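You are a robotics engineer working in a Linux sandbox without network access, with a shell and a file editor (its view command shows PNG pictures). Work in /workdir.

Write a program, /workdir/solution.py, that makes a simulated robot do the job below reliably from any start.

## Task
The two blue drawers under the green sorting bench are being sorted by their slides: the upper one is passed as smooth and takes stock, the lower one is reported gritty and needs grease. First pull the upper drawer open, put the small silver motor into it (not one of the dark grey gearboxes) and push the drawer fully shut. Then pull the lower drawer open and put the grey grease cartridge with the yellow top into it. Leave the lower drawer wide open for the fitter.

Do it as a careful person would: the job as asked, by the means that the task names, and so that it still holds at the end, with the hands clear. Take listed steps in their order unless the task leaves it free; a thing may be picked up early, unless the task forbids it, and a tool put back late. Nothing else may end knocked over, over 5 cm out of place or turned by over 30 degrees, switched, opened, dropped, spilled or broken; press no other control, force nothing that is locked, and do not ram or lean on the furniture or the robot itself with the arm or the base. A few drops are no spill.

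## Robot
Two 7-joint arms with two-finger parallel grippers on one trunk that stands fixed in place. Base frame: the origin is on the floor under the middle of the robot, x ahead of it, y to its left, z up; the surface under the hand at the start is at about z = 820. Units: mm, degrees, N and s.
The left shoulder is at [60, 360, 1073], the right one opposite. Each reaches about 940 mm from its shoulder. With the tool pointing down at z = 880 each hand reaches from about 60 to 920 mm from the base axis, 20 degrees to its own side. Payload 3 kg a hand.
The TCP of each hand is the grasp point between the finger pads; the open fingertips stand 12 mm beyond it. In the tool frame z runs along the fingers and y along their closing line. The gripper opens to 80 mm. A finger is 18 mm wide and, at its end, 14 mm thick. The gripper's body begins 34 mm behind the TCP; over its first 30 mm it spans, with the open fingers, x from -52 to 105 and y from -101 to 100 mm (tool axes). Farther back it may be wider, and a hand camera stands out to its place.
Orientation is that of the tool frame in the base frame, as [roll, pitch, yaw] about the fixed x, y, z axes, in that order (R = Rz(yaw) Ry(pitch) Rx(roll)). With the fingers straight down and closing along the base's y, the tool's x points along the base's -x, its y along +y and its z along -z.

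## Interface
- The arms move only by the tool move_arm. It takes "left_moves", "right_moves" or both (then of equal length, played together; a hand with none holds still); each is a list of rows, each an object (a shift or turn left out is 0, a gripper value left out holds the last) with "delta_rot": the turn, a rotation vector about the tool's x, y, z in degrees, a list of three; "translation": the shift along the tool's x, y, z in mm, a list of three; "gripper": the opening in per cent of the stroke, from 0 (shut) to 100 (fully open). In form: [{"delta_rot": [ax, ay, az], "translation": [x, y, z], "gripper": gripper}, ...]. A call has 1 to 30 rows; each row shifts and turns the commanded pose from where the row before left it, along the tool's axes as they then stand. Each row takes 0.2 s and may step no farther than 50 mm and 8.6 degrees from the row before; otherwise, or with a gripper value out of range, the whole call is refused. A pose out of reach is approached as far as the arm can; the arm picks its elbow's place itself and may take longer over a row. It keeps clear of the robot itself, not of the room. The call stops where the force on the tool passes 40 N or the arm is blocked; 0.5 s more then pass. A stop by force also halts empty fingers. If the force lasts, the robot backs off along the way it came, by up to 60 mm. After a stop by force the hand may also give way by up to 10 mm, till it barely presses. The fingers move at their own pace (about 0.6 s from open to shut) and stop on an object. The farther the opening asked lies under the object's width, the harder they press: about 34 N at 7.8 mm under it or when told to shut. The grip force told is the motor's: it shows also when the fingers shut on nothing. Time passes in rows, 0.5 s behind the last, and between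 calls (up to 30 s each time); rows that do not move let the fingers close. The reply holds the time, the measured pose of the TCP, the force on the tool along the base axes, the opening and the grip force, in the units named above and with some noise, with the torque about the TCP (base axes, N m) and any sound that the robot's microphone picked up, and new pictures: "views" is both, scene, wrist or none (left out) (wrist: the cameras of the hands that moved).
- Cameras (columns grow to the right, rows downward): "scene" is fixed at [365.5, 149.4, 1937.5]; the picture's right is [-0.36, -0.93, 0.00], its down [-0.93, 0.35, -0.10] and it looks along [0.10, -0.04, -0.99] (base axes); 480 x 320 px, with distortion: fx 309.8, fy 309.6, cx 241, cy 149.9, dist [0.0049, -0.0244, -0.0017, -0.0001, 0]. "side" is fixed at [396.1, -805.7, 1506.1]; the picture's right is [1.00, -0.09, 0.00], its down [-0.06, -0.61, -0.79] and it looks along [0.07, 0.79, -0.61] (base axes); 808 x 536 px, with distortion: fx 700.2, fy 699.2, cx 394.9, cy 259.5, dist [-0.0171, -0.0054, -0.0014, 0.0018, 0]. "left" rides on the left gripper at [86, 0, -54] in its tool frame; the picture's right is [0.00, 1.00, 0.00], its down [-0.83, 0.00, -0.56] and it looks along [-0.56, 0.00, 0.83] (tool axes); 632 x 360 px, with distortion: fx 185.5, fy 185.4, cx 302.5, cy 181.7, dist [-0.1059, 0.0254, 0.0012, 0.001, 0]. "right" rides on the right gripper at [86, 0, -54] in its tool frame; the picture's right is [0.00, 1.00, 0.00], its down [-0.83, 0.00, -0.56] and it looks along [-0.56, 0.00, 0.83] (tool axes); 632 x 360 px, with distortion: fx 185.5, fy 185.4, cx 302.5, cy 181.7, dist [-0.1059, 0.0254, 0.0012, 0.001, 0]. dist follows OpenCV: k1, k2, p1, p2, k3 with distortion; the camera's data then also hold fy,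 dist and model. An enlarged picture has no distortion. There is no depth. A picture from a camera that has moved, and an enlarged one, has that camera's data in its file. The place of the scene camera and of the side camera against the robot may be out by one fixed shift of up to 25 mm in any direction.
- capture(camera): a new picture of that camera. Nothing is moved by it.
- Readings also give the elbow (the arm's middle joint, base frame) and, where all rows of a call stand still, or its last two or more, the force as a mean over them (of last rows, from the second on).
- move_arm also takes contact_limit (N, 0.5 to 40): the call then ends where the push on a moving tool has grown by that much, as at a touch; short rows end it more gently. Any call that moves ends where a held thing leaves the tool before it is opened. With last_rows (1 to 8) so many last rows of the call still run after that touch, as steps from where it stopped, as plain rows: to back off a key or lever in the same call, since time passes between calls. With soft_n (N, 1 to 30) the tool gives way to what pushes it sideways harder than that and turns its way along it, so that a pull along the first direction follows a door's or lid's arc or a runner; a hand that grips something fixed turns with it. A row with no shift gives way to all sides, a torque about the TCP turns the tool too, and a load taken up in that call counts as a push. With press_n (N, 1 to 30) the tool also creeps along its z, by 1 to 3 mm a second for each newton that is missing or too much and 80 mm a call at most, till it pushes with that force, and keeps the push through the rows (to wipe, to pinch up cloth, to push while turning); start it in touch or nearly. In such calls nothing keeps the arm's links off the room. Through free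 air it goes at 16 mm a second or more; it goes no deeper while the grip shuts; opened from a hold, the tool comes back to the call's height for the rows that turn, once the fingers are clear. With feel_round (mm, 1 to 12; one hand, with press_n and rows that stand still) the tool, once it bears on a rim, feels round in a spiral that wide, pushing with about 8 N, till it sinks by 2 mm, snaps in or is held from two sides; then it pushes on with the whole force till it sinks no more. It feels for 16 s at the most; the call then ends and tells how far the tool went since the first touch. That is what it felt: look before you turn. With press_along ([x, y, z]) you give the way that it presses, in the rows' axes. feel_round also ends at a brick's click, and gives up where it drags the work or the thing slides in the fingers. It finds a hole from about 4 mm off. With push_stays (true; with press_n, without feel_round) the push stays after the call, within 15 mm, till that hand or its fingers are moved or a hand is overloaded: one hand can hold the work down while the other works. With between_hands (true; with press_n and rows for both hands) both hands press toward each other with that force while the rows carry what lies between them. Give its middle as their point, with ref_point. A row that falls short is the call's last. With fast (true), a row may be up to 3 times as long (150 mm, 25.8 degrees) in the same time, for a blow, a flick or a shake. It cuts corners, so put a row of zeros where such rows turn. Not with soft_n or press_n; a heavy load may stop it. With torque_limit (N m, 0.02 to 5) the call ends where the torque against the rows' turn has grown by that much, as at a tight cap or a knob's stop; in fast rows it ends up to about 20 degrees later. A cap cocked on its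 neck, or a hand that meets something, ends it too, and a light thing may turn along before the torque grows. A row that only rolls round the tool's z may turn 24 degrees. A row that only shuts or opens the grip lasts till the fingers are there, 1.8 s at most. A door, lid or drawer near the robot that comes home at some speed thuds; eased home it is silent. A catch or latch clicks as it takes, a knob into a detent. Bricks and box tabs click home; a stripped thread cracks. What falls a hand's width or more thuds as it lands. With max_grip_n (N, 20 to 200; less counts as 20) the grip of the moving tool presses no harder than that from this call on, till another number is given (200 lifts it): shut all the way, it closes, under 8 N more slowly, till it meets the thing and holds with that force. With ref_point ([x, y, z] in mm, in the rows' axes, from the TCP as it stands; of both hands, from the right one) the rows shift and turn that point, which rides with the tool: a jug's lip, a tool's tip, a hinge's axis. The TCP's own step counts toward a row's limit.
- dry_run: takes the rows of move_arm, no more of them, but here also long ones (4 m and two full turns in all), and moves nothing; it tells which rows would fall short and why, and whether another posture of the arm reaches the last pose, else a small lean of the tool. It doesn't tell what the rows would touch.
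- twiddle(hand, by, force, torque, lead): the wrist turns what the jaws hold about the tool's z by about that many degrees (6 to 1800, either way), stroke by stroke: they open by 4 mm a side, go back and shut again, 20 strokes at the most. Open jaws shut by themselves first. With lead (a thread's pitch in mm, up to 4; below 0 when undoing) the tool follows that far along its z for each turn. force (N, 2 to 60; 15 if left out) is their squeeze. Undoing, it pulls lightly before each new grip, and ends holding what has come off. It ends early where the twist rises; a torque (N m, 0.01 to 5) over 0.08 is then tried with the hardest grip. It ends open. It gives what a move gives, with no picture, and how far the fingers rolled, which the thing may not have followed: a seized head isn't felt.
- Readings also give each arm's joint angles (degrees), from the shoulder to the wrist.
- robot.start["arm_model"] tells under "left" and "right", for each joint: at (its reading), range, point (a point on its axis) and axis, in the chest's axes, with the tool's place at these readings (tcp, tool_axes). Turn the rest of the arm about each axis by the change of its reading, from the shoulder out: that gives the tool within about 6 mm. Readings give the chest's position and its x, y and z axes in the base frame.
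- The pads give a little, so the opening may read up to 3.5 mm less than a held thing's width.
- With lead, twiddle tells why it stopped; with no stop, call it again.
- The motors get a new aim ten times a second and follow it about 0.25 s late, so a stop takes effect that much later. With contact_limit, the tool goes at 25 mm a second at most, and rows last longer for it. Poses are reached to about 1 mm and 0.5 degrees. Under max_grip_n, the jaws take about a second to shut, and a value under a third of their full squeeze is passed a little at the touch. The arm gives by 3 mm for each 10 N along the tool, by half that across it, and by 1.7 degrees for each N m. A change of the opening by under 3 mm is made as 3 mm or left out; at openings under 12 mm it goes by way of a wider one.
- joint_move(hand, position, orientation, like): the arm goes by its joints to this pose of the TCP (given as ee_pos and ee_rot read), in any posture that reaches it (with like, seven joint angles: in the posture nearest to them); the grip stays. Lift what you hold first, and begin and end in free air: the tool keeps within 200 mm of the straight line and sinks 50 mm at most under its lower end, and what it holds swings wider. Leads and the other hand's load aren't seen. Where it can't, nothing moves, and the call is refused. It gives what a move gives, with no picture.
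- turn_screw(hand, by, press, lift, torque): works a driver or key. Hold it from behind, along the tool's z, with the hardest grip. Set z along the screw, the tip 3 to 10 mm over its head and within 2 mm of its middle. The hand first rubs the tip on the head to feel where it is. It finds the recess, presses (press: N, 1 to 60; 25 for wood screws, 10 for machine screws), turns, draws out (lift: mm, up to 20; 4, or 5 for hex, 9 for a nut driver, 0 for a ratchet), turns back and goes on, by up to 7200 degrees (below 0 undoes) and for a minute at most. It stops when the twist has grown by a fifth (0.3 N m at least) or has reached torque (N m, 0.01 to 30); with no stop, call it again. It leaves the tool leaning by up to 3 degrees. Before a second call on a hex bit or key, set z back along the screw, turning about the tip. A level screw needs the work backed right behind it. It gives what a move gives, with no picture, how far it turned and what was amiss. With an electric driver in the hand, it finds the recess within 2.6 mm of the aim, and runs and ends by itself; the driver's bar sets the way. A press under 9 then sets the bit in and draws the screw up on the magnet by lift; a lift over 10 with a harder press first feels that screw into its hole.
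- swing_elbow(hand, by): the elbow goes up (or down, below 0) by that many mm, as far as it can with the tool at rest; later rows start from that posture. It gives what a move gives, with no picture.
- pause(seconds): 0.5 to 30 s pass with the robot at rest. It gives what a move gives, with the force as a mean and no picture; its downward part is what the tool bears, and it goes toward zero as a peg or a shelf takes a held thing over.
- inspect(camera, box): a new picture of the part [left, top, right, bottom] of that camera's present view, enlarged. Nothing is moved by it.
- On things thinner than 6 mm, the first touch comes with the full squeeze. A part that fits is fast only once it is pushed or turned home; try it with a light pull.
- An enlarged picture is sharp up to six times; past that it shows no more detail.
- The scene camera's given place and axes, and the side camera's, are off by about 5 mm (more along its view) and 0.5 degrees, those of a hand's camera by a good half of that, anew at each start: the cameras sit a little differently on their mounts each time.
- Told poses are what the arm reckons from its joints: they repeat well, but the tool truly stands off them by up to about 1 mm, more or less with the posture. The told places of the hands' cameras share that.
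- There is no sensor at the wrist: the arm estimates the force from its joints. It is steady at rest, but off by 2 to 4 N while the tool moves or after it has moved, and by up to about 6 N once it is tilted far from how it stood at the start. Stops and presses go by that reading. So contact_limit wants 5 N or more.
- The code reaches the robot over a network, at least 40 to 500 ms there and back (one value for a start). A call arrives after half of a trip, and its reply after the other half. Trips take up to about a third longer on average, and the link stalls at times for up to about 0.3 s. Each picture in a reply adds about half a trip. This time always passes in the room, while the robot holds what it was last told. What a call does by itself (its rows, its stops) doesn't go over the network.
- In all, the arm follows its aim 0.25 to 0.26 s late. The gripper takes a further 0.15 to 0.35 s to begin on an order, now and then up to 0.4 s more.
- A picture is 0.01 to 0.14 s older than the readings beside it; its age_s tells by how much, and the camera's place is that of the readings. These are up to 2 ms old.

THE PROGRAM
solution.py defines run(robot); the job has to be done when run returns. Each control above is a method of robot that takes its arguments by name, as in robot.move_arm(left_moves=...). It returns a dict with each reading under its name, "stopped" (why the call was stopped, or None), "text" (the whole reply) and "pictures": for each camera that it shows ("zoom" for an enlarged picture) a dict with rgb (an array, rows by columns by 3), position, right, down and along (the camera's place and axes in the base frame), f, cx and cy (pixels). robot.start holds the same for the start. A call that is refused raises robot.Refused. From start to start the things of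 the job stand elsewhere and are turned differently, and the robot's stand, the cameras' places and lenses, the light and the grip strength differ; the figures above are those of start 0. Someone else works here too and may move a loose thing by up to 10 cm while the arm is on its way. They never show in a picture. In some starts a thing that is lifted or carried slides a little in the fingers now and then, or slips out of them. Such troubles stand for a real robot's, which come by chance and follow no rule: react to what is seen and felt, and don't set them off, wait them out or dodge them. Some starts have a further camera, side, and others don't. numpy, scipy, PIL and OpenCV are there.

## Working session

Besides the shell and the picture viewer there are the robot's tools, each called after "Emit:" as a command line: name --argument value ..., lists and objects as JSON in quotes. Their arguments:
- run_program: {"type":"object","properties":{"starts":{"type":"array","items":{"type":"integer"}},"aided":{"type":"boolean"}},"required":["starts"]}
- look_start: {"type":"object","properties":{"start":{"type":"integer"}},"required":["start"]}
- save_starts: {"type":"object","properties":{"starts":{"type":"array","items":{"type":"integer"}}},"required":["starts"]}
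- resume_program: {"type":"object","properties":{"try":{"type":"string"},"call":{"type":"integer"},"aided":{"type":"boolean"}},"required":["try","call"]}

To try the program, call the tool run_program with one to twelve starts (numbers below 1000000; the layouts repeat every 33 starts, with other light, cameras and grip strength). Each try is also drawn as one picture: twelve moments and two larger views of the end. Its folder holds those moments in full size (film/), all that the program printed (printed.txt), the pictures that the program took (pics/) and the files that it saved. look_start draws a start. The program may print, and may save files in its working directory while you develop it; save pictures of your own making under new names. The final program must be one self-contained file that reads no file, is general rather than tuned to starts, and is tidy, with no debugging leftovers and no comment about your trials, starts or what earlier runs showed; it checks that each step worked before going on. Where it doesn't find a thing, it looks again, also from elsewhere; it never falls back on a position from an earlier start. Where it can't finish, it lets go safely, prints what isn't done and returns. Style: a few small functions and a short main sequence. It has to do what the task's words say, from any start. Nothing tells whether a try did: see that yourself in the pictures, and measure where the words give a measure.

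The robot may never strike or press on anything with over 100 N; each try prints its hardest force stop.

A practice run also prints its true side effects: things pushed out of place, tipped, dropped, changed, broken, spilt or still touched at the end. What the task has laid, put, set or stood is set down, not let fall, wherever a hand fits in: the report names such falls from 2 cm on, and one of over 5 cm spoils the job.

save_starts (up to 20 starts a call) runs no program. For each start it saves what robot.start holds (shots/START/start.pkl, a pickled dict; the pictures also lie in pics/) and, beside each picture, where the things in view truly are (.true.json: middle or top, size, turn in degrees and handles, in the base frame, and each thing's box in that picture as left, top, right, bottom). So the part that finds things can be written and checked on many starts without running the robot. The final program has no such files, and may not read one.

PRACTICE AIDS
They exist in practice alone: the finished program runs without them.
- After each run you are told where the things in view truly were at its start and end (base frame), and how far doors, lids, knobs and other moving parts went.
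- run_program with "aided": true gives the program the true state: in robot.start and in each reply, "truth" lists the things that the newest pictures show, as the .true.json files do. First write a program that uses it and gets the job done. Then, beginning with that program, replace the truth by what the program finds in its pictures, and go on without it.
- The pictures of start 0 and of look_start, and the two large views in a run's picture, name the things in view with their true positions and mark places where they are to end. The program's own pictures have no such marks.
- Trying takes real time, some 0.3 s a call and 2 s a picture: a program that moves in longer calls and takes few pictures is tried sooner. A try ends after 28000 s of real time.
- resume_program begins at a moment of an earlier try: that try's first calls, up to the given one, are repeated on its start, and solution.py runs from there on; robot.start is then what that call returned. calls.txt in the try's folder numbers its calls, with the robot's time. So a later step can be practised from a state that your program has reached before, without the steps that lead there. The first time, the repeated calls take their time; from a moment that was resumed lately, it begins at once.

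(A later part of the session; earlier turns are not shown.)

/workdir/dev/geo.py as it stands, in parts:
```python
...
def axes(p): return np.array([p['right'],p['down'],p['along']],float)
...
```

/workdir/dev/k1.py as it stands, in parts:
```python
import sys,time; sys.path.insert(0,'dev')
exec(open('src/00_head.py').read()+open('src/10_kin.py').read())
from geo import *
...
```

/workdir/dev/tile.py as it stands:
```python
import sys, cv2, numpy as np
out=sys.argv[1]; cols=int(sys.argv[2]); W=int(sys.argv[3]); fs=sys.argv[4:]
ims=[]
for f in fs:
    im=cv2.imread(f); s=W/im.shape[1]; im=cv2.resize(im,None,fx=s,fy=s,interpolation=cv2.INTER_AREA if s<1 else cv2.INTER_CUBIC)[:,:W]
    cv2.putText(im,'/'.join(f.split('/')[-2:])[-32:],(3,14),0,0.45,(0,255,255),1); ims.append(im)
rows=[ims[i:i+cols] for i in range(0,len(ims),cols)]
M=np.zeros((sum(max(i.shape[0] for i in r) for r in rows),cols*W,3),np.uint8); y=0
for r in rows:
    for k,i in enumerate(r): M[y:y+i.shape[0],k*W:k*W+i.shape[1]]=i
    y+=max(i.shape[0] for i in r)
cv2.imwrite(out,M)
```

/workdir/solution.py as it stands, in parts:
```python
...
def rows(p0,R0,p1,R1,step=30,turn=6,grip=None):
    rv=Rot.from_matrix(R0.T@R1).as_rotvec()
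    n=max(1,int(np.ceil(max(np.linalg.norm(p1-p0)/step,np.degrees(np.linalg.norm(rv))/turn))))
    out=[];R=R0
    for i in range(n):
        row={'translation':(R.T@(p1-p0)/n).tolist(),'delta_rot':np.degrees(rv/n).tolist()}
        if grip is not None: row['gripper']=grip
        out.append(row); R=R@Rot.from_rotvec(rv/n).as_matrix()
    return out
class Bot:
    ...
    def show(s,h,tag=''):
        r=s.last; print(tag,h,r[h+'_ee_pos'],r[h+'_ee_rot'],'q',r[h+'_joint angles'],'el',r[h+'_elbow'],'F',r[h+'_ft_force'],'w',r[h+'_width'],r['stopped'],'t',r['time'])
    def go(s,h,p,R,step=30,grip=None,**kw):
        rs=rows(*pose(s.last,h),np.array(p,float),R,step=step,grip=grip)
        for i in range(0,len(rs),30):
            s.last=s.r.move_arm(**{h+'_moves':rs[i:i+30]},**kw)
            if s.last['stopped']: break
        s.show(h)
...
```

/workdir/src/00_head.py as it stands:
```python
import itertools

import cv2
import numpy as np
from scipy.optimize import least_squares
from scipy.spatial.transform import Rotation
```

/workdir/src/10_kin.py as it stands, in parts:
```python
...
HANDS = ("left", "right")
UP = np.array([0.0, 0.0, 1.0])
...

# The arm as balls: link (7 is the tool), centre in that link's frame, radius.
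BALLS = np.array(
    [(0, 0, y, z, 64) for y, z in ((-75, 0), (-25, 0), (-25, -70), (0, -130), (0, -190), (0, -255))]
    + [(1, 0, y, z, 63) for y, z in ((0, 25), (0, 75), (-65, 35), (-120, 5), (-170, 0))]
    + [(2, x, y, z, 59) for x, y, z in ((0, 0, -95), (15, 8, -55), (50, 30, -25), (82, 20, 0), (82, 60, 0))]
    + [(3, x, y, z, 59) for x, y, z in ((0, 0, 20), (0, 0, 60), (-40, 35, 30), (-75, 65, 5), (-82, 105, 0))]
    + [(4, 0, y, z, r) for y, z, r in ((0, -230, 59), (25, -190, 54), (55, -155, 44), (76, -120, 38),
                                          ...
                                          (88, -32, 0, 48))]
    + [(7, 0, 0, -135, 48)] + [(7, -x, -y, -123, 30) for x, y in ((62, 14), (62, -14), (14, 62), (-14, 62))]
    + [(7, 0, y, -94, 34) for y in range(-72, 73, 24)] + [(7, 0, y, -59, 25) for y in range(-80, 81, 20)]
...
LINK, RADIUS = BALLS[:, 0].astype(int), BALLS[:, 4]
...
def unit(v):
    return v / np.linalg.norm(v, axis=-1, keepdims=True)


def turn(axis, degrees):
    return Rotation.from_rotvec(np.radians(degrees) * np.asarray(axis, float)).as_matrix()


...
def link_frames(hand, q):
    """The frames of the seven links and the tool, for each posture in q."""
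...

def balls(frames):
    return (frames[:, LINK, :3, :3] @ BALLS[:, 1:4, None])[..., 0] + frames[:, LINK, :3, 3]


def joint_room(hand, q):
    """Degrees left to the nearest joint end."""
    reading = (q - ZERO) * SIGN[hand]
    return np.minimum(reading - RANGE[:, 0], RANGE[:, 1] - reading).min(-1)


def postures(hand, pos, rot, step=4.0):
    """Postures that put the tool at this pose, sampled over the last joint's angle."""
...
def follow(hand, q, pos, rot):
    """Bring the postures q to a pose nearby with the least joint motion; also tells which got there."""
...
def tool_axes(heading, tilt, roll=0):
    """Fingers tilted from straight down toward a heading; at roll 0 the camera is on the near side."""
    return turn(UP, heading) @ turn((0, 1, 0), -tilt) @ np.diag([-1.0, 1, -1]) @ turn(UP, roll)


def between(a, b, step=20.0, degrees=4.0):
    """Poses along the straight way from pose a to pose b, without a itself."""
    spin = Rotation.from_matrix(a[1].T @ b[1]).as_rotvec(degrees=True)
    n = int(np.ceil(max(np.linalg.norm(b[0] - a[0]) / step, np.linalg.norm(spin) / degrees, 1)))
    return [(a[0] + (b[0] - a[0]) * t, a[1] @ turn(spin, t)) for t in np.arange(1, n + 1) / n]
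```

View /workdir/dev/t.png

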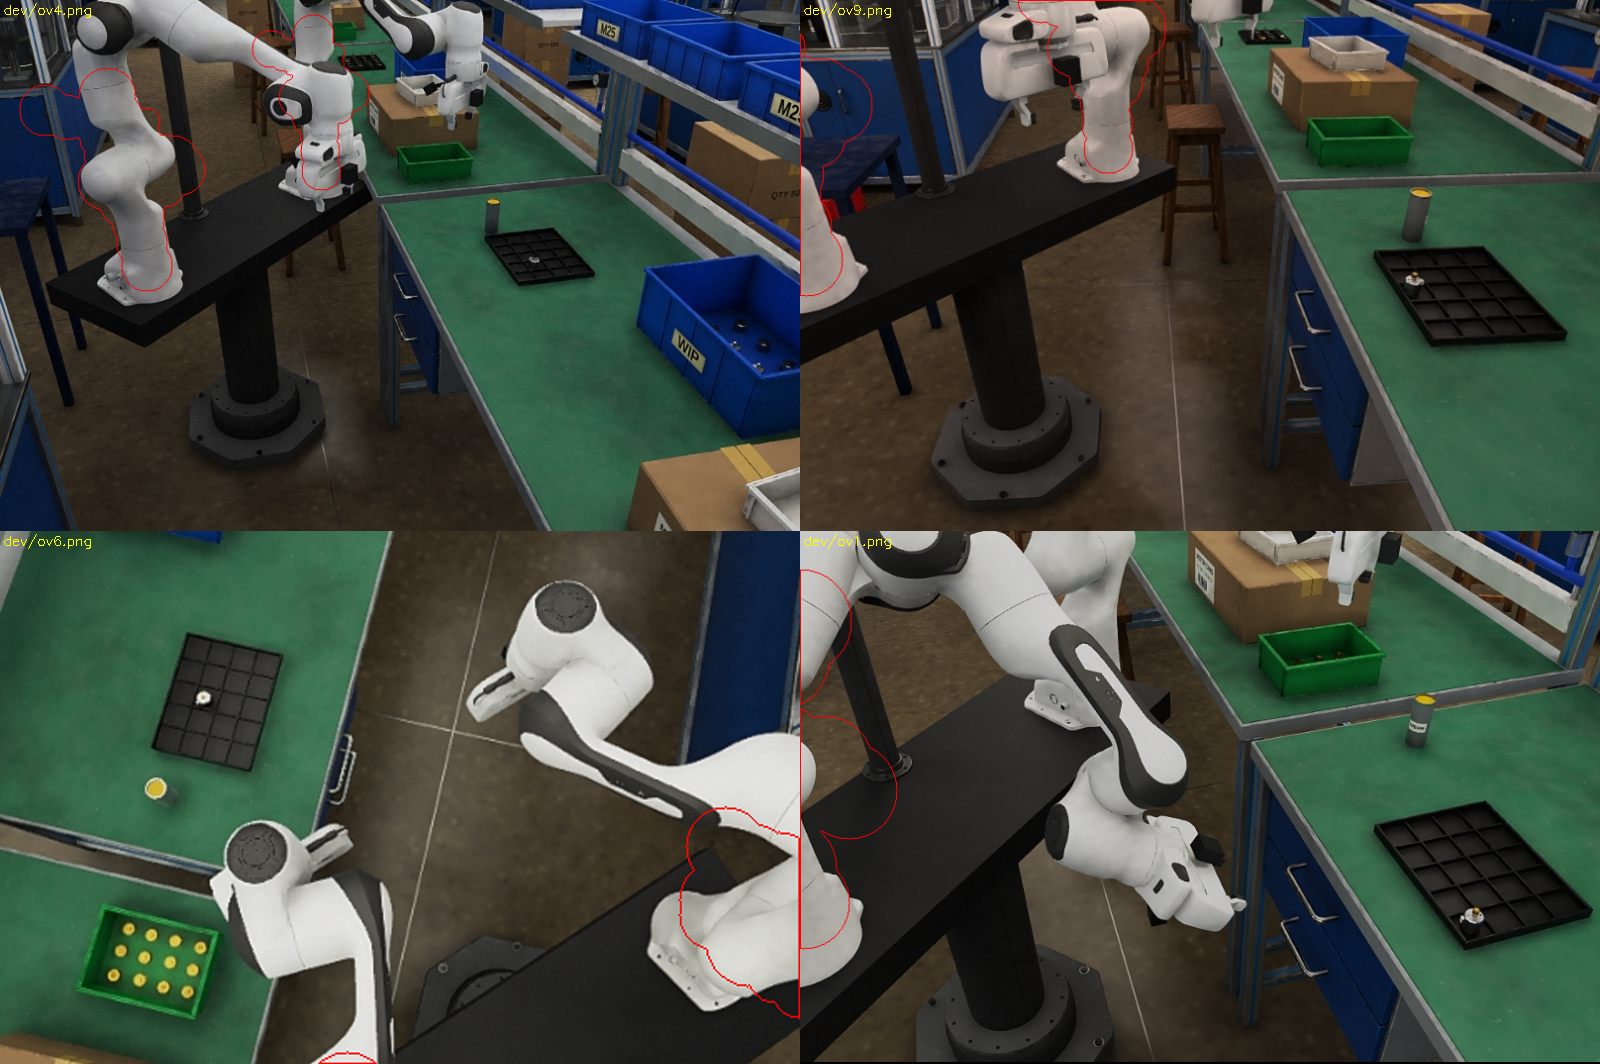

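```bash
cd /workdir; python3 - <<'E'
p='src/10_kin.py'; s=open(p).read()
s=s.replace("""    return (frames[:, LINK, :3, :3] @ BALLS[:, 1:4, None])[..., 0] + frames[:, LINK, :3, 3]
""","""    own = frames[:, LINK]
    return (own[..., :3, :3] @ BALLS[:, 1:4, None])[..., 0] + own[..., :3, 3]
""")
open(p,'w').write(s)
E
python3 dev/k1.py >/dev/null; python3 dev/tile.py dev/t.png 2 800 dev/ov4.png dev/ov9.png dev/ov6.png dev/ov1.png
```

```text
(no output)
```

View /workdir/dev/t.png

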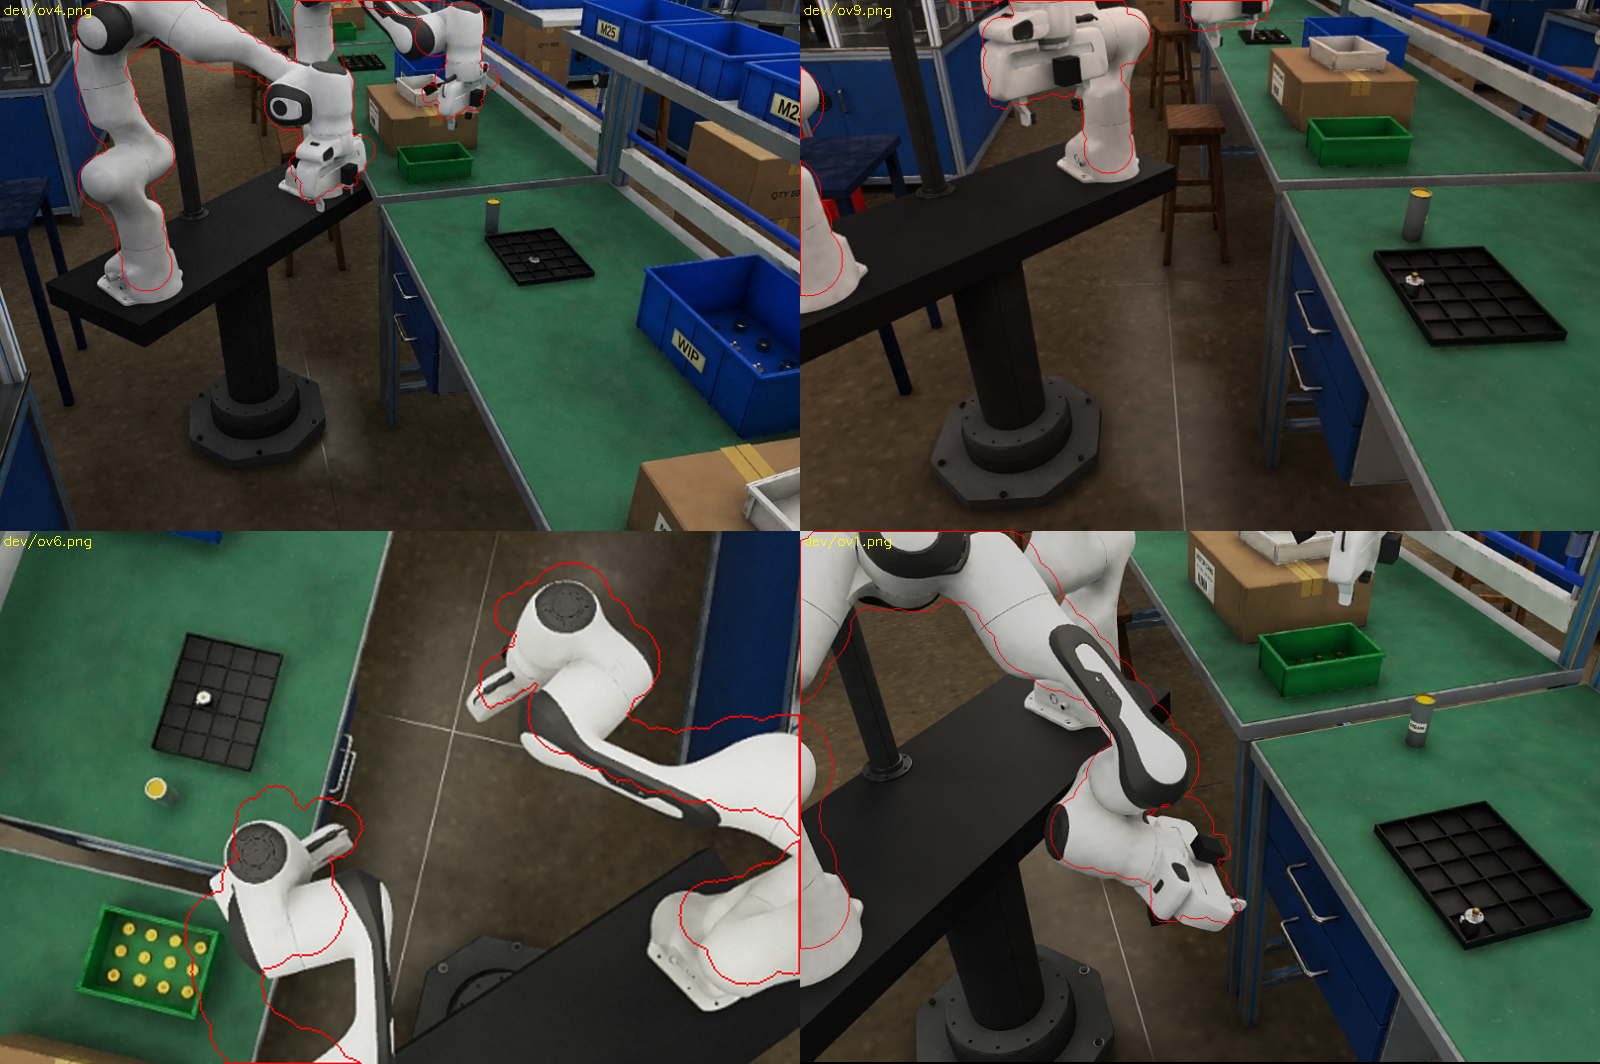

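```bash
cd /workdir; python3 - <<'E'
p='src/10_kin.py'; s=open(p).read()
s=s.replace("""[(7, -x, -y, -123, 30) for x, y in ((62, 14), (62, -14), (14, 62), (-14, 62))]""","""[(7, x, -62, -123, 30) for x in (-14, 14)]""")
s=s.replace("""# The arm as balls: link (7 is the tool), centre in that link's frame, radius.""","""# The right arm as balls: link (7 is the tool), centre in that link's frame, radius. The left is its mirror image.""")
s=s.replace("""FOLDS =""","""CENTRES = {"right": BALLS[:, 1:4],
           "left": BALLS[:, 1:4] * np.where(np.isin(LINK, (1, 3, 5))[:, None], (1, 1, -1), (1, -1, 1))}
FOLDS =""")
s=s.replace("def balls(frames):","def balls(hand, frames):").replace("@ BALLS[:, 1:4, None])","@ CENTRES[hand][..., None])")
open(p,'w').write(s)
E
cat > dev/f1.py <<'E'
import sys,time,json,pickle; sys.path.insert(0,'dev')
exec(open('src/00_head.py').read()+open('src/10_kin.py').read())
np.set_printoptions(suppress=True,linewidth=200,precision=0)
def frame(s):
    t=json.load(open(f'shots/{s}/pics/000_scene.true.json'))['things']
    d=[x for x in t if 'upper' in x['name']][0]
    ax=unit(-np.array(d['axis'])); return np.array(d['handles'][0])*[1,1,0],np.array([ax,np.cross(UP,ax),UP]).T
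def gap(P,boxes):
    b=np.array(boxes,float); d=np.maximum(b[:,0]-P[...,None,:],P[...,None,:]-b[:,1])
    return (np.linalg.norm(np.maximum(d,0),axis=-1)+np.minimum(d.max(-1),0)).min(-1)
BODY=[((-215,-505,680),(152,505,740)),((-80,-80,0),(80,80,700)),((-200,-35,740),(-110,35,1600))]
ROOM=[((15,-3000,790),(800,3000,820)),((35,-215,500),(500,215,790)),((15,225,0),(100,400,790)),((-1600,-1200,0),(-930,-200,1800))]
def clear(h,Q,H,A,z,o):
    B=balls(h,link_frames(h,Q)); mv=LINK>=2
    zz=(637,767) if z>600 else (504,634)
    g1=(gap((B[:,mv]-H)@A,ROOM+[((35-o,-215,zz[0]),(500,215,zz[1]))]+[((-5,-62,(704 if z<600 else 570)-5),(35,62,(704 if z<600 else 570)+5))])-RADIUS[mv]).min(1)
    g2=(gap(B[:,mv],BODY)-RADIUS[mv]).min(1)
    g3=(np.linalg.norm(B[:,FOLDS[0]]-B[:,FOLDS[1]],axis=-1)-RADIUS[FOLDS[0]]-RADIUS[FOLDS[1]]).min(1)
    return np.minimum(g1,np.minimum(g2,g3)-10)
seen=set()
for s in range(33):
    H,A=frame(s); key=tuple(H)
    if key in seen: continue
    seen.add(key); head=np.degrees(np.arctan2(A[1,0],A[0,0])); line=f'{s:2d} {H[:2]} {head:.0f}'
    for z in (704,570):
        for h in HANDS:
            best=(-1,)
            for pitch in (0,10,20):
                for yaw in (-55,-40,-20,0,20,40,55):
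                    for roll in (90,-90):
                        R=tool_axes(head,90-pitch,roll); R=turn(R[:,1]*np.sign(R[2,1]),yaw)@R
                        p=H+[0,0,z]; Q=postures(h,p,R,8)
                        o=0
                        while len(Q) and o<=420:
                            Q,ok=follow(h,Q,p-A[:,0]*o,R); Q=Q[ok&(joint_room(h,Q)>5)]
                            if len(Q): Q=Q[clear(h,Q,H,A,z,o)>6]
                            if len(Q): best=max(best,(o,-abs(yaw),yaw,pitch,roll))
                            o+=20
            line+=f' | {z} {h[0]} {best[0]} {best[2:]}'
    print(line,flush=True)
E
time python3 dev/f1.py
```

```text
 0 [610. 130.] -0 | 704 l 240 (-55, 0, -90) | 704 r 200 (40, 10, 90) | 570 l 280 (-55, 20, -90) | 570 r 280 (55, 0, 90)
 1 [622.  99.] 45 | 704 l 360 (0, 20, 90) | 704 r 420 (20, 20, 90) | 570 l 280 (-40, 10, -90) | 570 r 420 (20, 20, 90)
 2 [610.  30.] -0 | 704 l 240 (-55, 0, -90) | 704 r 240 (55, 0, 90) | 570 l 280 (-55, 20, -90) | 570 r 300 (55, 0, 90)
 3 [622. -42.] 45 | 704 l 260 (-20, 20, 90) | 704 r 420 (20, 20, 90) | 570 l 260 (-55, 20, -90) | 570 r 420 (20, 20, 90)
 4 [552.  28.] 45 | 704 l 260 (0, 20, 90) | 704 r 400 (55, 0, 90) | 570 l 180 (-40, 10, -90) | 570 r 420 (40, 20, 90)
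 5 [552. 240.] 45 | 704 l 400 (55, 0, 90) | 704 r 400 (55, 0, 90) | 570 l 300 (40, 20, 90) | 570 r 340 (20, 20, -90)
 6 [693.  28.] 45 | 704 l 360 (-20, 20, 90) | 704 r 420 (0, 20, 90) | 570 l 380 (-55, 10, -90) | 570 r 420 (0, 20, 90)
 8 [622.  28.] 45 | 704 l 300 (0, 20, 90) | 704 r 420 (20, 20, 90) | 570 l 280 (-40, 10, -90) | 570 r 420 (20, 20, 90)
 9 [728. 205.] 45 | 704 l 420 (0, 20, 90) | 704 r -1 () | 570 l 420 (0, 20, -90) | 570 r -1 ()
11 [658. 134.] 45 | 704 l 400 (0, 20, 90) | 704 r 420 (20, 20, 90) | 570 l 340 (-55, 10, -90) | 570 r 320 (-20, 20, 90)
14 [622. 170.] 45 | 704 l 420 (20, 20, 90) | 704 r 420 (20, 20, 90) | 570 l 300 (20, 20, 90) | 570 r 420 (20, 20, 90)
16 [693.  99.] 45 | 704 l 400 (0, 20, 90) | 704 r 420 (0, 20, 90) | 570 l 380 (-40, 10, -90) | 570 r -1 ()
17 [523. -57.] -45 | 704 l 360 (-55, 0, -90) | 704 r 300 (-20, 20, 90) | 570 l 420 (-40, 20, -90) | 570 r 140 (0, 20, -90)
18 [622. 240.] 45 | 704 l 420 (20, 20, 90) | 704 r 420 (20, 20, 90) | 570 l 320 (20, 20, -90) | 570 r -1 ()
23 [552. 170.] 45 | 704 l 360 (20, 20, -90) | 704 r 400 (55, 0, 90) | 570 l 240 (20, 20, -90) | 570 r 420 (40, 20, 90)
26 [658. 205.] 45 | 704 l 420 (20, 20, 90) | 704 r 420 (20, 20, 90) | 570 l 340 (20, 20, 90) | 570 r -1 ()
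27 [587.  64.] 45 | 704 l 300 (0, 20, 90) | 704 r 420 (40, 10, 90) | 570 l 240 (-55, 10, -90) | 570 r 420 (20, 10, 90)
28 [693. 170.] 45 | 704 l 420 (0, 20, 90) | 704 r 420 (0, 10, 90) | 570 l 380 (-40, 10, -90) | 570 r -1 ()
30 [622. -43.] 45 | 704 l 260 (-20, 20, 90) | 704 r 420 (20, 20, 90) | 570 l 260 (-55, 20, -90) | 570 r 420 (20, 20, 90)
32 [552.  99.] 45 | 704 l 360 (20, 20, -90) | 704 r 400 (55, 0, 90) | 570 l 200 (20, 20, 90) | 570 r 420 (40, 20, 90)
real	0m36.106s
user	0m36.041s
sys	0m0.168s
```

```bash
cd /workdir; cat > src/20_room.py <<'E'
# ---------------------------------------------------------------- the room

# Bench coordinates: into the bench from the shut handles, to the left of their middle, height.
BENCH_Z, EDGE, FRONT, HALF_WIDTH, TRAVEL = 820, 15, 35, 212, 416
UPPER, LOWER = 0, 1
HANDLE_Z = (704, 570)
FURNITURE = [
    ((EDGE, -3000, 790), (800, 3000, BENCH_Z)),  # top
    ((FRONT, -225, 495), (520, 225, 790)),  # drawer case
    ((EDGE, 225, 0), (110, 400, 790)),  # legs
    ((350, -860, 820), (720, -400, 990)), ((100, -1500, 820), (480, -950, 1080)),  # bin and carton to the right
    ((110, 370, 820), (330, 530, 895)), ((100, 650, 820), (480, 1100, 1060)),  # bin and carton to the left
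    ((580, -1500, 1130), (950, 1500, 1400)),  # shelf
    ((-1600, -1200, 0), (-930, -200, 1800)), ((-1500, -100, 0), (-1000, 700, 800))]  # across the aisle
# The robot's own plate, pedestal and mast, in the base frame.
PLATE = ((-215, -505, 680), (152, 505, 740))
TRUNK = [PLATE, ((-80, -80, 0), (80, 80, 700)), ((-200, -35, 740), (-130, 35, 1700)),
         ((-220, -70, 1450), (-30, 70, 1750))]
MOVING = LINK >= 2
SPARE = np.where(LINK == 7, 0, 10)


def box_gap(points, boxes):
    """Distance from each point to the nearest box; below 0 inside one."""
    boxes = np.array(boxes, float)
    out = np.maximum(boxes[:, 0] - points[..., None, :], points[..., None, :] - boxes[:, 1])
    return (np.linalg.norm(np.maximum(out, 0), axis=-1) + np.minimum(out.max(-1), 0)).min(-1)


def drawer_boxes(drawer, out):
    z, face = HANDLE_Z[drawer], FRONT - out
    return [((-5 - out, -62, z - 5), (face, 62, z + 5)),
            ((face, -HALF_WIDTH, z - 66), (face + 20, HALF_WIDTH, z + 64)),
            ((face, -HALF_WIDTH, z - 66), (FRONT, -HALF_WIDTH + 25, z + 64)),
            ((face, HALF_WIDTH - 25, z - 66), (FRONT, HALF_WIDTH, z + 64)),
            ((face, -HALF_WIDTH, z - 66), (FRONT, HALF_WIDTH, z - 55))]


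class Bench:
    """Where the bench stands, how far its drawers are out, and what loose things stand on it."""

    def __init__(self, origin, heading):
        self.origin, self.heading, self.axes = np.array([*origin[:2], 0.0]), heading, turn(UP, heading)
        self.out = [0.0, 0.0]
        self.loose = {}

    def to_base(self, point):
        return self.origin + np.asarray(point, float) @ self.axes.T

    def from_base(self, point):
        return (point - self.origin) @ self.axes

    def boxes(self):
        return (FURNITURE + drawer_boxes(UPPER, self.out[UPPER]) + drawer_boxes(LOWER, self.out[LOWER])
                + list(self.loose.values()))

E
cat > src/30_rig.py <<'E'
# ---------------------------------------------------------------- moving

class Stuck(Exception):
    """A step of the job that could not be done."""


class Rig:
    """The robot with its latest readings, and the bench as far as it is known."""

    def __init__(self, robot):
        self.robot, self.readings, self.bench = robot, dict(robot.start), None
        self.random = np.random.default_rng(0)

    def call(self, control, **arguments):
        reply = getattr(self.robot, control)(**arguments)
        self.readings.update(reply)
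        return reply

    def pose(self, hand):
        angles = self.readings[hand + "_ee_rot"]
        return np.array(self.readings[hand + "_ee_pos"]), Rotation.from_euler("xyz", angles, degrees=True).as_matrix()

    def posture(self, hand):
        return SIGN[hand] * self.readings[hand + "_joint angles"] + ZERO

    def width(self, hand):
        return self.readings[hand + "_width"]


def other(hand):
    return HANDS[1 - HANDS.index(hand)]


def clearance(rig, hand, q, fingers=False, alone=False):
    """For each posture, the least gap between the arm and the room, the trunk, itself and the other arm."""
    frames = link_frames(hand, q)
    centres = balls(hand, frames)
    i, j = FOLDS
    folded = np.linalg.norm(centres[:, i] - centres[:, j], axis=-1) - RADIUS[i] - RADIUS[j] - 5
    centres, radius = centres[:, MOVING], (RADIUS + SPARE)[MOVING]
    if fingers:
        tips = frames[:, 7:, :3, 3] + np.array([[-45], [0], [45]]) * frames[:, 7:, :3, 1] - 5 * frames[:, 7:, :3, 2]
        centres, radius = np.hstack([centres, tips]), np.r_[radius, 20, 20, 20]
    gaps = np.minimum(box_gap(rig.bench.from_base(centres), rig.bench.boxes()), box_gap(centres, TRUNK) - 10)
    rest = balls(other(hand), link_frames(other(hand), rig.posture(other(hand))))[0]
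    fixed = LINK == 0 if alone else LINK >= 0
    apart = cdist(centres.reshape(-1, 3), rest[fixed]) - RADIUS[fixed] - 20
    gaps = np.minimum(gaps, apart.min(1).reshape(gaps.shape))
    return np.minimum((gaps - radius).min(1), folded.min(1))


def find_route(rig, hand, goal):
    """A chain of postures from the present one to the goal whose straight joint moves all stay clear."""
    ends = np.array([rig.posture(hand), goal])
    slack = np.minimum(clearance(rig, hand, ends, fingers=True) - 2, 30)

    def free(a, b):
        q = np.linspace(a, b, int(np.abs(b - a).max() / 2) + 2)
        needed = np.minimum((slack + cdist(q, ends, "chebyshev")).min(1), 30)
        return all((clearance(rig, hand, q[k::4], fingers=True) >= needed[k::4]).all() for k in range(min(4, len(q))))

    def shortened(route):
        skip = next(k for k in range(len(route) - 1, 0, -1) if k == 1 or free(route[0], route[k]))
        return [route[0]] + (shortened(route[skip:]) if skip < len(route) - 1 else [route[-1]])

    if free(*ends):
        return list(ends)
    trees = [[[ends[0]]], [[ends[1]]]]
    for attempt in range(1500):
        grown, opposite = trees[attempt % 2], trees[1 - attempt % 2]
        aim = ends[0] + rig.random.random() * (ends[1] - ends[0]) + rig.random.normal(0, 20 + attempt / 20, 7)
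        branch = min(grown, key=lambda b: np.abs(b[-1] - aim).sum())
        aim = branch[-1] + (aim - branch[-1]) * min(1, 35 / np.abs(aim - branch[-1]).max())
        if joint_room(hand, aim) < 4 or not free(branch[-1], aim):
            continue
        grown.append(branch + [aim])
        meeting = min(opposite, key=lambda b: np.abs(b[-1] - aim).sum())
        if free(aim, meeting[-1]):
            route = grown[-1] + meeting[::-1]
            return shortened(route[::-1] if attempt % 2 else route)
    return None


def travel(rig, hand, goal):
    """Move an arm by its joints to a posture, round whatever is in the way. Tells whether it got there."""
    route = find_route(rig, hand, goal)
    if route is None:
        return False
    for a, b in itertools.pairwise(route):
        for q in np.linspace(a, b, int(np.abs(b - a).max() / 45) + 2)[1:]:
            tool = link_frames(hand, q)[0, 7]
            try:
                reply = rig.call("joint_move", hand=hand, position=tool[:3, 3].tolist(),
                                 orientation=Rotation.from_matrix(tool[:3, :3]).as_euler("xyz", degrees=True).tolist(),
                                 like=((q - ZERO) * SIGN[hand]).tolist())
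            except rig.robot.Refused:
                return False
            if reply["stopped"]:
                return False
    return True


def rows_along(start, poses):
    return [{"translation": (a[1].T @ (b[0] - a[0])).tolist(),
             "delta_rot": Rotation.from_matrix(a[1].T @ b[1]).as_rotvec(degrees=True).tolist()}
            for a, b in itertools.pairwise([start] + poses)]


def glide(rig, hand, goal, step=25.0, **options):
    """Move the tool straight to a pose. Tells whether it went there without a stop."""
    rows = rows_along(rig.pose(hand), between(rig.pose(hand), goal, step, step / 4))
    return not any(rig.call("move_arm", **{hand + "_moves": rows[k:k + 30]}, **options)["stopped"]
                   for k in range(0, len(rows), 30))


def set_jaws(rig, hand, width):
    rig.call("move_arm", **{hand + "_moves": [{"gripper": width / 0.8}, {}]})

E
sed -i 's/^from scipy.spatial.transform/from scipy.spatial.distance import cdist\nfrom scipy.spatial.transform/' src/00_head.py
cat > dev/harness.py <<'E'

# ================= development harness =================
import pickle as _pk, time as _time
_SHOTS={}
def _keep(name,p):
    _SHOTS[name]=p; cv2.imwrite('x_'+name+'.png',p['rgb'][:,:,::-1]); _pk.dump(_SHOTS,open('x_shots.pkl','wb'))
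def _cap(rig,name,cam): _keep(name,rig.robot.capture(camera=cam)['pictures'][cam])
def _zoom(rig,name,cam,box): _keep(name,rig.robot.inspect(camera=cam,box=box)['pictures']['zoom'])
_call=Rig.call
def _logged(self,control,**a):
    h=a.get('hand') or ('left' if 'left_moves' in a else 'right')
    try: r=_call(self,control,**a)
    except self.robot.Refused as e:
        print('  REFUSED',control,h,e); raise
    if control in('move_arm','joint_move','pause'):
        dq=f" dq {np.abs(np.array(r[h+'_joint angles'])-a['like']).max():.1f}" if 'like' in a else ''
        P=np.array(r[h+'_ee_pos']); F=np.array(r[h+'_ft_force'])
        if self.bench: P=self.bench.from_base(P); F=F@self.bench.axes
        extra=[l for l in r['text'].split('\n') if not l.startswith(('time:','left_','right_','chest ','left joints','right joints'))]
        print(f"  {r['time']:6.1f} {control[:5]} {h[0]} b{P.round(1).tolist()} F{F.round().astype(int).tolist()} w{r[h+'_width']} g{r[h+'_gripper_force']} q{np.round(r[h+'_joint angles']).astype(int).tolist()}{dq}",*extra)
    return r
Rig.call=_logged
def _true(r,name): return [t for t in r['truth'] if name in t['name']][0]
def _true_bench(r):
    d=_true(r,'upper'); return Bench(d['handles'][0],np.degrees(np.arctan2(-d['axis'][1],-d['axis'][0])))
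E
cat > dev/x2.py <<'E'
def run(robot):
    rig=Rig(robot); b=rig.bench=_true_bench(robot.start); h='right'
    for dr,far in ((UPPER,280),(LOWER,425)):
        R=tool_axes(b.heading,70,90); R=turn(R[:,1]*np.sign(R[2,1]),20)@R
        p=b.to_base([0,0,HANDLE_Z[dr]]); pre=p-60*R[:,2]
        Q0=postures(h,pre,R); Q=Q0; sc=np.full(len(Q),99.)
        for P,_ in between((pre,R),(p,R))+between((p,R),(p-far*b.axes[:,0],R)):
            b.out[dr]=max(0,-b.from_base(P)[0]) if abs(P[2]-p[2])<.1 else 0
            Q,ok=follow(h,Q,P,R); sc=np.minimum(sc,np.minimum(np.minimum(joint_room(h,Q),clearance(rig,h,Q)*2),ok*99))
        b.out[dr]=0
        k=sc.argmax(); print('score',sc[k],'start',((Q0[k]-ZERO)*SIGN[h]).round(),'end',((Q[k]-ZERO)*SIGN[h]).round())
        set_jaws(rig,h,40)
        t=_time.time(); ok=travel(rig,h,Q0[k]); print('travel',ok,_time.time()-t)
        if not ok: return
        _cap(rig,f'pre{dr}',h)
        glide(rig,h,(p,R),10,contact_limit=10); set_jaws(rig,h,0)
        _cap(rig,f'grip{dr}',h); _cap(rig,f'gripside{dr}','side')
        print(robot.dry_run(right_moves=rows_along(rig.pose(h),between(rig.pose(h),(p-far*b.axes[:,0],R),30)))['text'])
        for o in (10,30,100,200,280,400,410,420,425):
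            if o<=far: glide(rig,h,(p-o*b.axes[:,0],R),12)
        b.out[dr]=min(far,416)
        _cap(rig,f'open{dr}','side'); _cap(rig,f'opensc{dr}','scene')
        _zoom(rig,f'openz{dr}','side',[250,230,620,536])
        rig.call('move_arm',right_moves=[{}]); rig.call('move_arm',right_moves=[{}])
        T=b.to_base([-150,60,950 if dr==UPPER else 900]); RL=tool_axes(-45,0,0); QL=postures('left',T,RL)
        c=np.minimum(clearance(rig,'left',QL,True),30)-0.05*np.abs(QL-rig.posture('left')).sum(1); q0=rig.posture('left')
        if travel(rig,'left',QL[c.argmax()]):
            _cap(rig,f'in{dr}','left'); _zoom(rig,f'inz{dr}','left',[150,30,460,230])
            glide(rig,'left',(T+b.axes@[0,120,0],RL)); _cap(rig,f'inb{dr}','left'); _zoom(rig,f'inbz{dr}','left',[150,30,460,230])
            travel(rig,'left',q0)
        if dr==UPPER:
            for o in (100,20,5,0,-3): glide(rig,h,(p-o*b.axes[:,0],R),12 if o>10 else 4)
            b.out[dr]=0
        set_jaws(rig,h,40); P,_=rig.pose(h); glide(rig,h,(P-50*R[:,2],R))
E
cat src/*.py dev/harness.py dev/x2.py > solution.py; python3 -c "import solution"
```

```text
(no output)
```

Emit:
run_program --starts '[1]' --aided true

```text
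start 1: the program ran to its end; ended at 90 s after 66 calls; force stops 1, the hardest at 41 N; side effects: none; picture: runs/004_start1/film.png
truly, at the start (base frame, mm): sorting bench upper drawer middle [786.0, 263.0, 680.0], slid to 0.0 (shut 0.0, open 416.0); pinion motor middle [866.0, 31.0, 841.0], turned -149.0 degrees; sorting bench second drawer middle [786.0, 263.0, 547.0], slid to 0.0 (shut 0.0, open 416.0); grease cartridge middle [697.0, 425.0, 865.0], turned -3.0 degrees; brass pulley middle [439.0, 498.0, 831.0], turned 138.0 degrees; brass pulley middle [473.0, 530.0, 831.0], turned 58.0 degrees; brass pulley middle [504.0, 561.0, 831.0], turned -90.0 degrees; parts bin middle [460.0, 573.0, 855.0], turned -45.0 degrees; brass pulley middle [413.0, 528.0, 831.0], turned 52.0 degrees; brass pulley middle [445.0, 555.0, 831.0], turned -39.0 degrees; brass pulley middle [535.0, 590.0, 831.0], turned 97.0 degrees; brass pulley middle [476.0, 589.0, 831.0], turned -172.0 degrees; brass pulley middle [508.0, 619.0, 831.0], turned 153.0 degrees; brass pulley middle [384.0, 554.0, 831.0], turned -112.0 degrees; brass pulley middle [414.0, 585.0, 831.0], turned -66.0 degrees; brass pulley middle [446.0, 615.0, 831.0], turned 134.0 degrees
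truly, at the end (base frame, mm): sorting bench upper drawer middle [786.0, 263.0, 680.0], slid to 0.0 (shut 0.0, open 416.0); pinion motor middle [866.0, 31.0, 841.0], turned -149.0 degrees; sorting bench second drawer middle [492.0, -31.0, 547.0], slid to 416.0 (shut 0.0, open 416.0); grease cartridge middle [697.0, 425.0, 865.0], turned -3.0 degrees; sorting bench second drawer floor top [547.0, 24.0, 514.0], turned -45.0 degrees; brass pulley middle [439.0, 498.0, 831.0], turned 138.0 degrees; parts bin middle [460.0, 573.0, 855.0], turned -45.0 degrees; brass pulley middle [413.0, 528.0, 831.0], turned 52.0 degrees; brass pulley middle [445.0, 555.0, 831.0], turned -39.0 degrees; brass pulley middle [535.0, 590.0, 831.0], turned 97.0 degrees; brass pulley middle [476.0, 589.0, 831.0], turned -172.0 degrees; brass pulley middle [508.0, 619.0, 831.0], turned 153.0 degrees; brass pulley middle [384.0, 554.0, 831.0], turned -112.0 degrees; brass pulley middle [414.0, 585.0, 831.0], turned -66.0 degrees; brass pulley middle [446.0, 615.0, 831.0], turned 134.0 degrees; brass pulley middle [478.0, 649.0, 831.0], turned -69.0 degrees
truly, parts that move: sorting bench upper drawer slides from 0 (shut) to 416 (open) mm: 0 at the start, 0 to 280 on the way, 0 at the end; sorting bench second drawer slides from 0 (shut) to 416 (open) mm: 0 at the start, 0 to 416 on the way, 416 at the end
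 F[-2, 1, 0] w40.0 g0.2 q[-7, 70, 43, 96, 122, 28, -90]
    51.1 joint r b[-352.0, 76.8, 425.9] F[-2, 1, 0] w40.0 g0.1 q[17, 85, 15, 102, 140, 23, -55] dq 2.8
    52.9 joint r b[-52.5, -20.2, 589.6] F[-2, 1, 0] w40.0 g0.0 q[31, 74, -1, 88, 139, 58, -70] dq 1.8
travel True 10.180546998977661
    56.5 move_ r b[-1.1, -0.1, 570.0] F[-3, 0, 0] w40.0 g0.1 q[34, 84, 0, 71, 139, 50, -65]
    58.2 move_ r b[-0.7, 0.0, 571.2] F[-2, 1, 3] w10.7 g32.9 q[34, 84, 0, 71, 138, 50, -65]
every row is in reach
    60.4 move_ r b[-5.6, -0.1, 571.1] F[8, 0, 4] w10.7 g33.4 q[33, 83, 0, 72, 139, 51, -66]
    61.8 move_ r b[-29.3, -0.1, 571.2] F[8, -1, 6] w10.7 g32.4 q[32, 80, 1, 79, 140, 54, -70]
    63.7 move_ r b[-99.8, -0.1, 571.2] F[7, 0, 7] w10.7 g32.9 q[30, 74, 0, 96, 141, 62, -76]
    66.3 move_ r b[-199.7, 0.0, 571.3] F[7, -1, 7] w10.7 g33.1 q[25, 69, 0, 113, 139, 74, -84]
    68.5 move_ r b[-280.2, 0.0, 571.2] F[8, 0, 16] w10.7 g33.0 q[23, 68, -3, 124, 137, 82, -90]
    71.3 move_ r b[-399.8, 0.1, 571.2] F[8, 0, 19] w10.7 g33.3 q[19, 72, -9, 135, 130, 95, -98]
    72.3 move_ r b[-410.6, 0.1, 571.1] F[7, -1, 24] w10.7 g32.5 q[18, 72, -9, 136, 129, 96, -99]
    73.3 move_ r b[-416.8, 0.1, 571.1] F[12, -1, 27] w10.7 g33.2 q[18, 73, -10, 136, 128, 96, -100]
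    74.5 move_ r b[-416.8, 0.1, 571.1] F[-2, -1, 3] w10.7 g32.8 q[18, 73, -10, 136, 128, 97, -100] stops so far: 1, the hardest at 41 N stopped in row 1 (right hand): the force on the tool passed its limit at 41 N (the readings are from after the stop); the commanded pose is now the measured one
    76.7 move_ r b[-416.8, 0.1, 571.1] F[-3, 0, 2] w10.7 g33.2 q[18, 73, -10, 136, 128, 97, -100] stops so far: 1, the hardest at 41 N
    77.7 move_ r b[-416.8, 0.1, 571.1] F[-3, 1, 2] w10.7 g32.8 q[18, 73, -10, 136, 128, 97, -100] stops so far: 1, the hardest at 41 N
    80.3 joint l b[-149.4, 60.6, 899.9] F[0, 0, 0] w79.9 g0.1 q[29, 11, 9, 132, -3, 36, -5] dq 1.0 stops so far: 1, the hardest at 41 N
    83.8 move_ l b[-150.5, 179.3, 900.4] F[1, 2, 3] w79.9 g0.1 q[28, -6, 9, 155, 2, 31, -10] stops so far: 1, the hardest at 41 N
    87.3 joint l b[147.1, 226.8, 1105.1] F[2, 0, 3] w79.9 g0.0 q[0, -9, -1, 123, 0, 65, 0] dq 0.4 stops so far: 1, the hardest at 41 N
    89.0 move_ r b[-416.8, 0.1, 571.1] F[-3, 1, 1] w40.0 g0.1 q[18, 73, -10, 136, 128, 97, -100] stops so far: 1, the hardest at 41 N
    90.2 move_ r b[-461.8, -17.6, 587.6] F[-2, 0, 1] w40.0 g0.1 q[17, 73, -15, 140, 123, 101, -101] stops so far: 1, the hardest at 41 N
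```

```bash
cd /workdir; head -42 runs/004_start1/printed.txt | cut -c1-260; cd runs/004_start1; python3 ../../dev/tile.py ../../dev/t.png 2 760 x_openz0.png x_openz1.png x_inz0.png x_inbz1.png
```

```text
score 19.030414948911556 start [-12.  71.  46. 100. 121.  26. -93.] end [ -34.   62.   40.  137.  121.   43. -111.]
     1.7 move_ r b[-271.2, -91.8, 1092.2] F[0, 0, 0] w40.0 g0.2 q[17, -13, 7, 129, 2, 63, 24]
     3.6 joint r b[-143.5, -30.4, 966.8] F[-2, 1, 0] w40.0 g0.1 q[8, 15, 20, 120, 42, 51, -15] dq 0.5
     5.5 joint r b[-65.1, -22.2, 846.8] F[-3, 2, 0] w40.0 g0.0 q[-2, 43, 32, 109, 82, 39, -54] dq 0.9
     7.4 joint r b[-52.8, -21.0, 723.3] F[-3, 1, 0] w40.0 g0.1 q[-10, 69, 44, 100, 122, 28, -91] dq 2.4
travel True 11.429741621017456
    11.0 move_ r b[-0.1, 0.2, 703.8] F[-3, 1, 1] w40.0 g0.0 q[-1, 75, 42, 87, 120, 26, -87]
    12.8 move_ r b[-0.1, 0.4, 704.1] F[-2, 1, 2] w10.7 g33.0 q[-1, 75, 42, 87, 121, 26, -87]
every row is in reach
    14.9 move_ r b[-5.2, 0.3, 703.9] F[13, -1, 1] w10.7 g32.7 q[-1, 74, 42, 88, 121, 26, -88]
    16.3 move_ r b[-29.5, 0.5, 703.7] F[13, 0, 1] w10.7 g33.0 q[-5, 73, 43, 94, 123, 27, -92]
    18.3 move_ r b[-99.5, 0.5, 704.1] F[13, 1, 0] w10.7 g32.9 q[-12, 68, 42, 108, 127, 34, -99]
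    20.9 move_ r b[-200.5, 0.4, 703.9] F[12, 0, 0] w10.7 g33.0 q[-24, 63, 41, 126, 126, 40, -105]
    23.1 move_ r b[-279.4, 0.4, 704.1] F[13, 2, 0] w10.7 g33.1 q[-31, 59, 38, 138, 122, 45, -109]
    25.4 move_ r b[-279.7, 0.4, 704.1] F[10, 2, 1] w10.7 g33.2 q[-31, 59, 38, 138, 122, 46, -109]
    26.4 move_ r b[-279.7, 0.4, 704.1] F[11, 2, 1] w10.7 g33.0 q[-31, 60, 38, 138, 122, 46, -109]
    28.1 joint l b[-150.4, 60.5, 950.0] F[0, 0, 3] w79.9 g0.0 q[21, 6, 18, 131, -3, 43, -5] dq 0.4
    30.7 move_ l b[-149.2, 179.7, 950.1] F[1, 1, 3] w79.9 g0.0 q[20, -13, 16, 153, 6, 40, -14]
    34.2 joint l b[148.4, 227.1, 1105.0] F[0, 1, 2] w79.9 g0.0 q[0, -8, -1, 123, 0, 66, -1] dq 1.3
    38.2 move_ r b[-111.9, 0.6, 704.2] F[-18, 5, 8] w10.7 g32.9 q[-14, 67, 42, 111, 126, 34, -99]
    40.8 move_ r b[-20.5, 0.4, 703.9] F[-18, 8, 6] w10.7 g32.7 q[-4, 74, 43, 91, 123, 27, -91]
    42.4 move_ r b[-4.6, 0.4, 704.1] F[-19, 8, 7] w10.7 g32.8 q[-2, 75, 43, 87, 121, 25, -88]
    43.6 move_ r b[0.2, 0.4, 704.1] F[-19, 8, 7] w10.7 g32.8 q[-1, 75, 42, 86, 120, 26, -88]
    44.6 move_ r b[0.2, 0.4, 704.1] F[-26, 9, 9] w10.7 g32.7 q[-1, 75, 42, 86, 121, 26, -87]
    46.8 move_ r b[0.2, 0.4, 704.1] F[-3, 1, 1] w40.0 g0.1 q[-1, 75, 42, 87, 121, 26, -88]
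    48.0 move_ r b[-35.8, -21.2, 720.4] F[-2, 1, 1] w40.0 g0.1 q[-7, 70, 43, 96, 122, 28, -90]
score 15.230450905884325 start [ 32.  75.  -3.  88. 140.  59. -69.] end [ 21.  74. -12. 137. 130.  99. -99.]
    49.3 move_ r b[-35.6, -21.6, 720.3] F[-2, 1, 0] w40.0 g0.2 q[-7, 70, 43, 96, 122, 28, -90]
    51.1 joint r b[-352.0, 76.8, 425.9] F[-2, 1, 0] w40.0 g0.1 q[17, 85, 15, 102, 140, 23, -55] dq 2.8
    52.9 joint r b[-52.5, -20.2, 589.6] F[-2, 1, 0] w40.0 g0.0 q[31, 74, -1, 88, 139, 58, -70] dq 1.8
travel True 10.180546998977661
    56.5 move_ r b[-1.1, -0.1, 570.0] F[-3, 0, 0] w40.0 g0.1 q[34, 84, 0, 71, 139, 50, -65]
    58.2 move_ r b[-0.7, 0.0, 571.2] F[-2, 1, 3] w10.7 g32.9 q[34, 84, 0, 71, 138, 50, -65]
every row is in reach
    60.4 move_ r b[-5.6, -0.1, 571.1] F[8, 0, 4] w10.7 g33.4 q[33, 83, 0, 72, 139, 51, -66]
    61.8 move_ r b[-29.3, -0.1, 571.2] F[8, -1, 6] w10.7 g32.4 q[32, 80, 1, 79, 140, 54, -70]
    63.7 move_ r b[-99.8, -0.1, 571.2] F[7, 0, 7] w10.7 g32.9 q[30, 74, 0, 96, 141, 62, -76]
    66.3 move_ r b[-199.7, 0.0, 571.3] F[7, -1, 7] w10.7 g33.1 q[25, 69, 0, 113, 139, 74, -84]
    68.5 move_ r b[-280.2, 0.0, 571.2] F[8, 0, 16] w10.7 g33.0 q[23, 68, -3, 124, 137, 82, -90]
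    71.3 move_ r b[-399.8, 0.1, 571.2] F[8, 0, 19] w10.7 g33.3 q[19, 72, -9, 135, 130, 95, -98]
    72.3 move_ r b[-410.6, 0.1, 571.1] F[7, -1, 24] w10.7 g32.5 q[18, 72, -9, 136, 129, 96, -99]
    73.3 move_ r b[-416.8, 0.1, 571.1] F[12, -1, 27] w10.7 g33.2 q[18, 73, -10, 136, 128, 96, -100]
```

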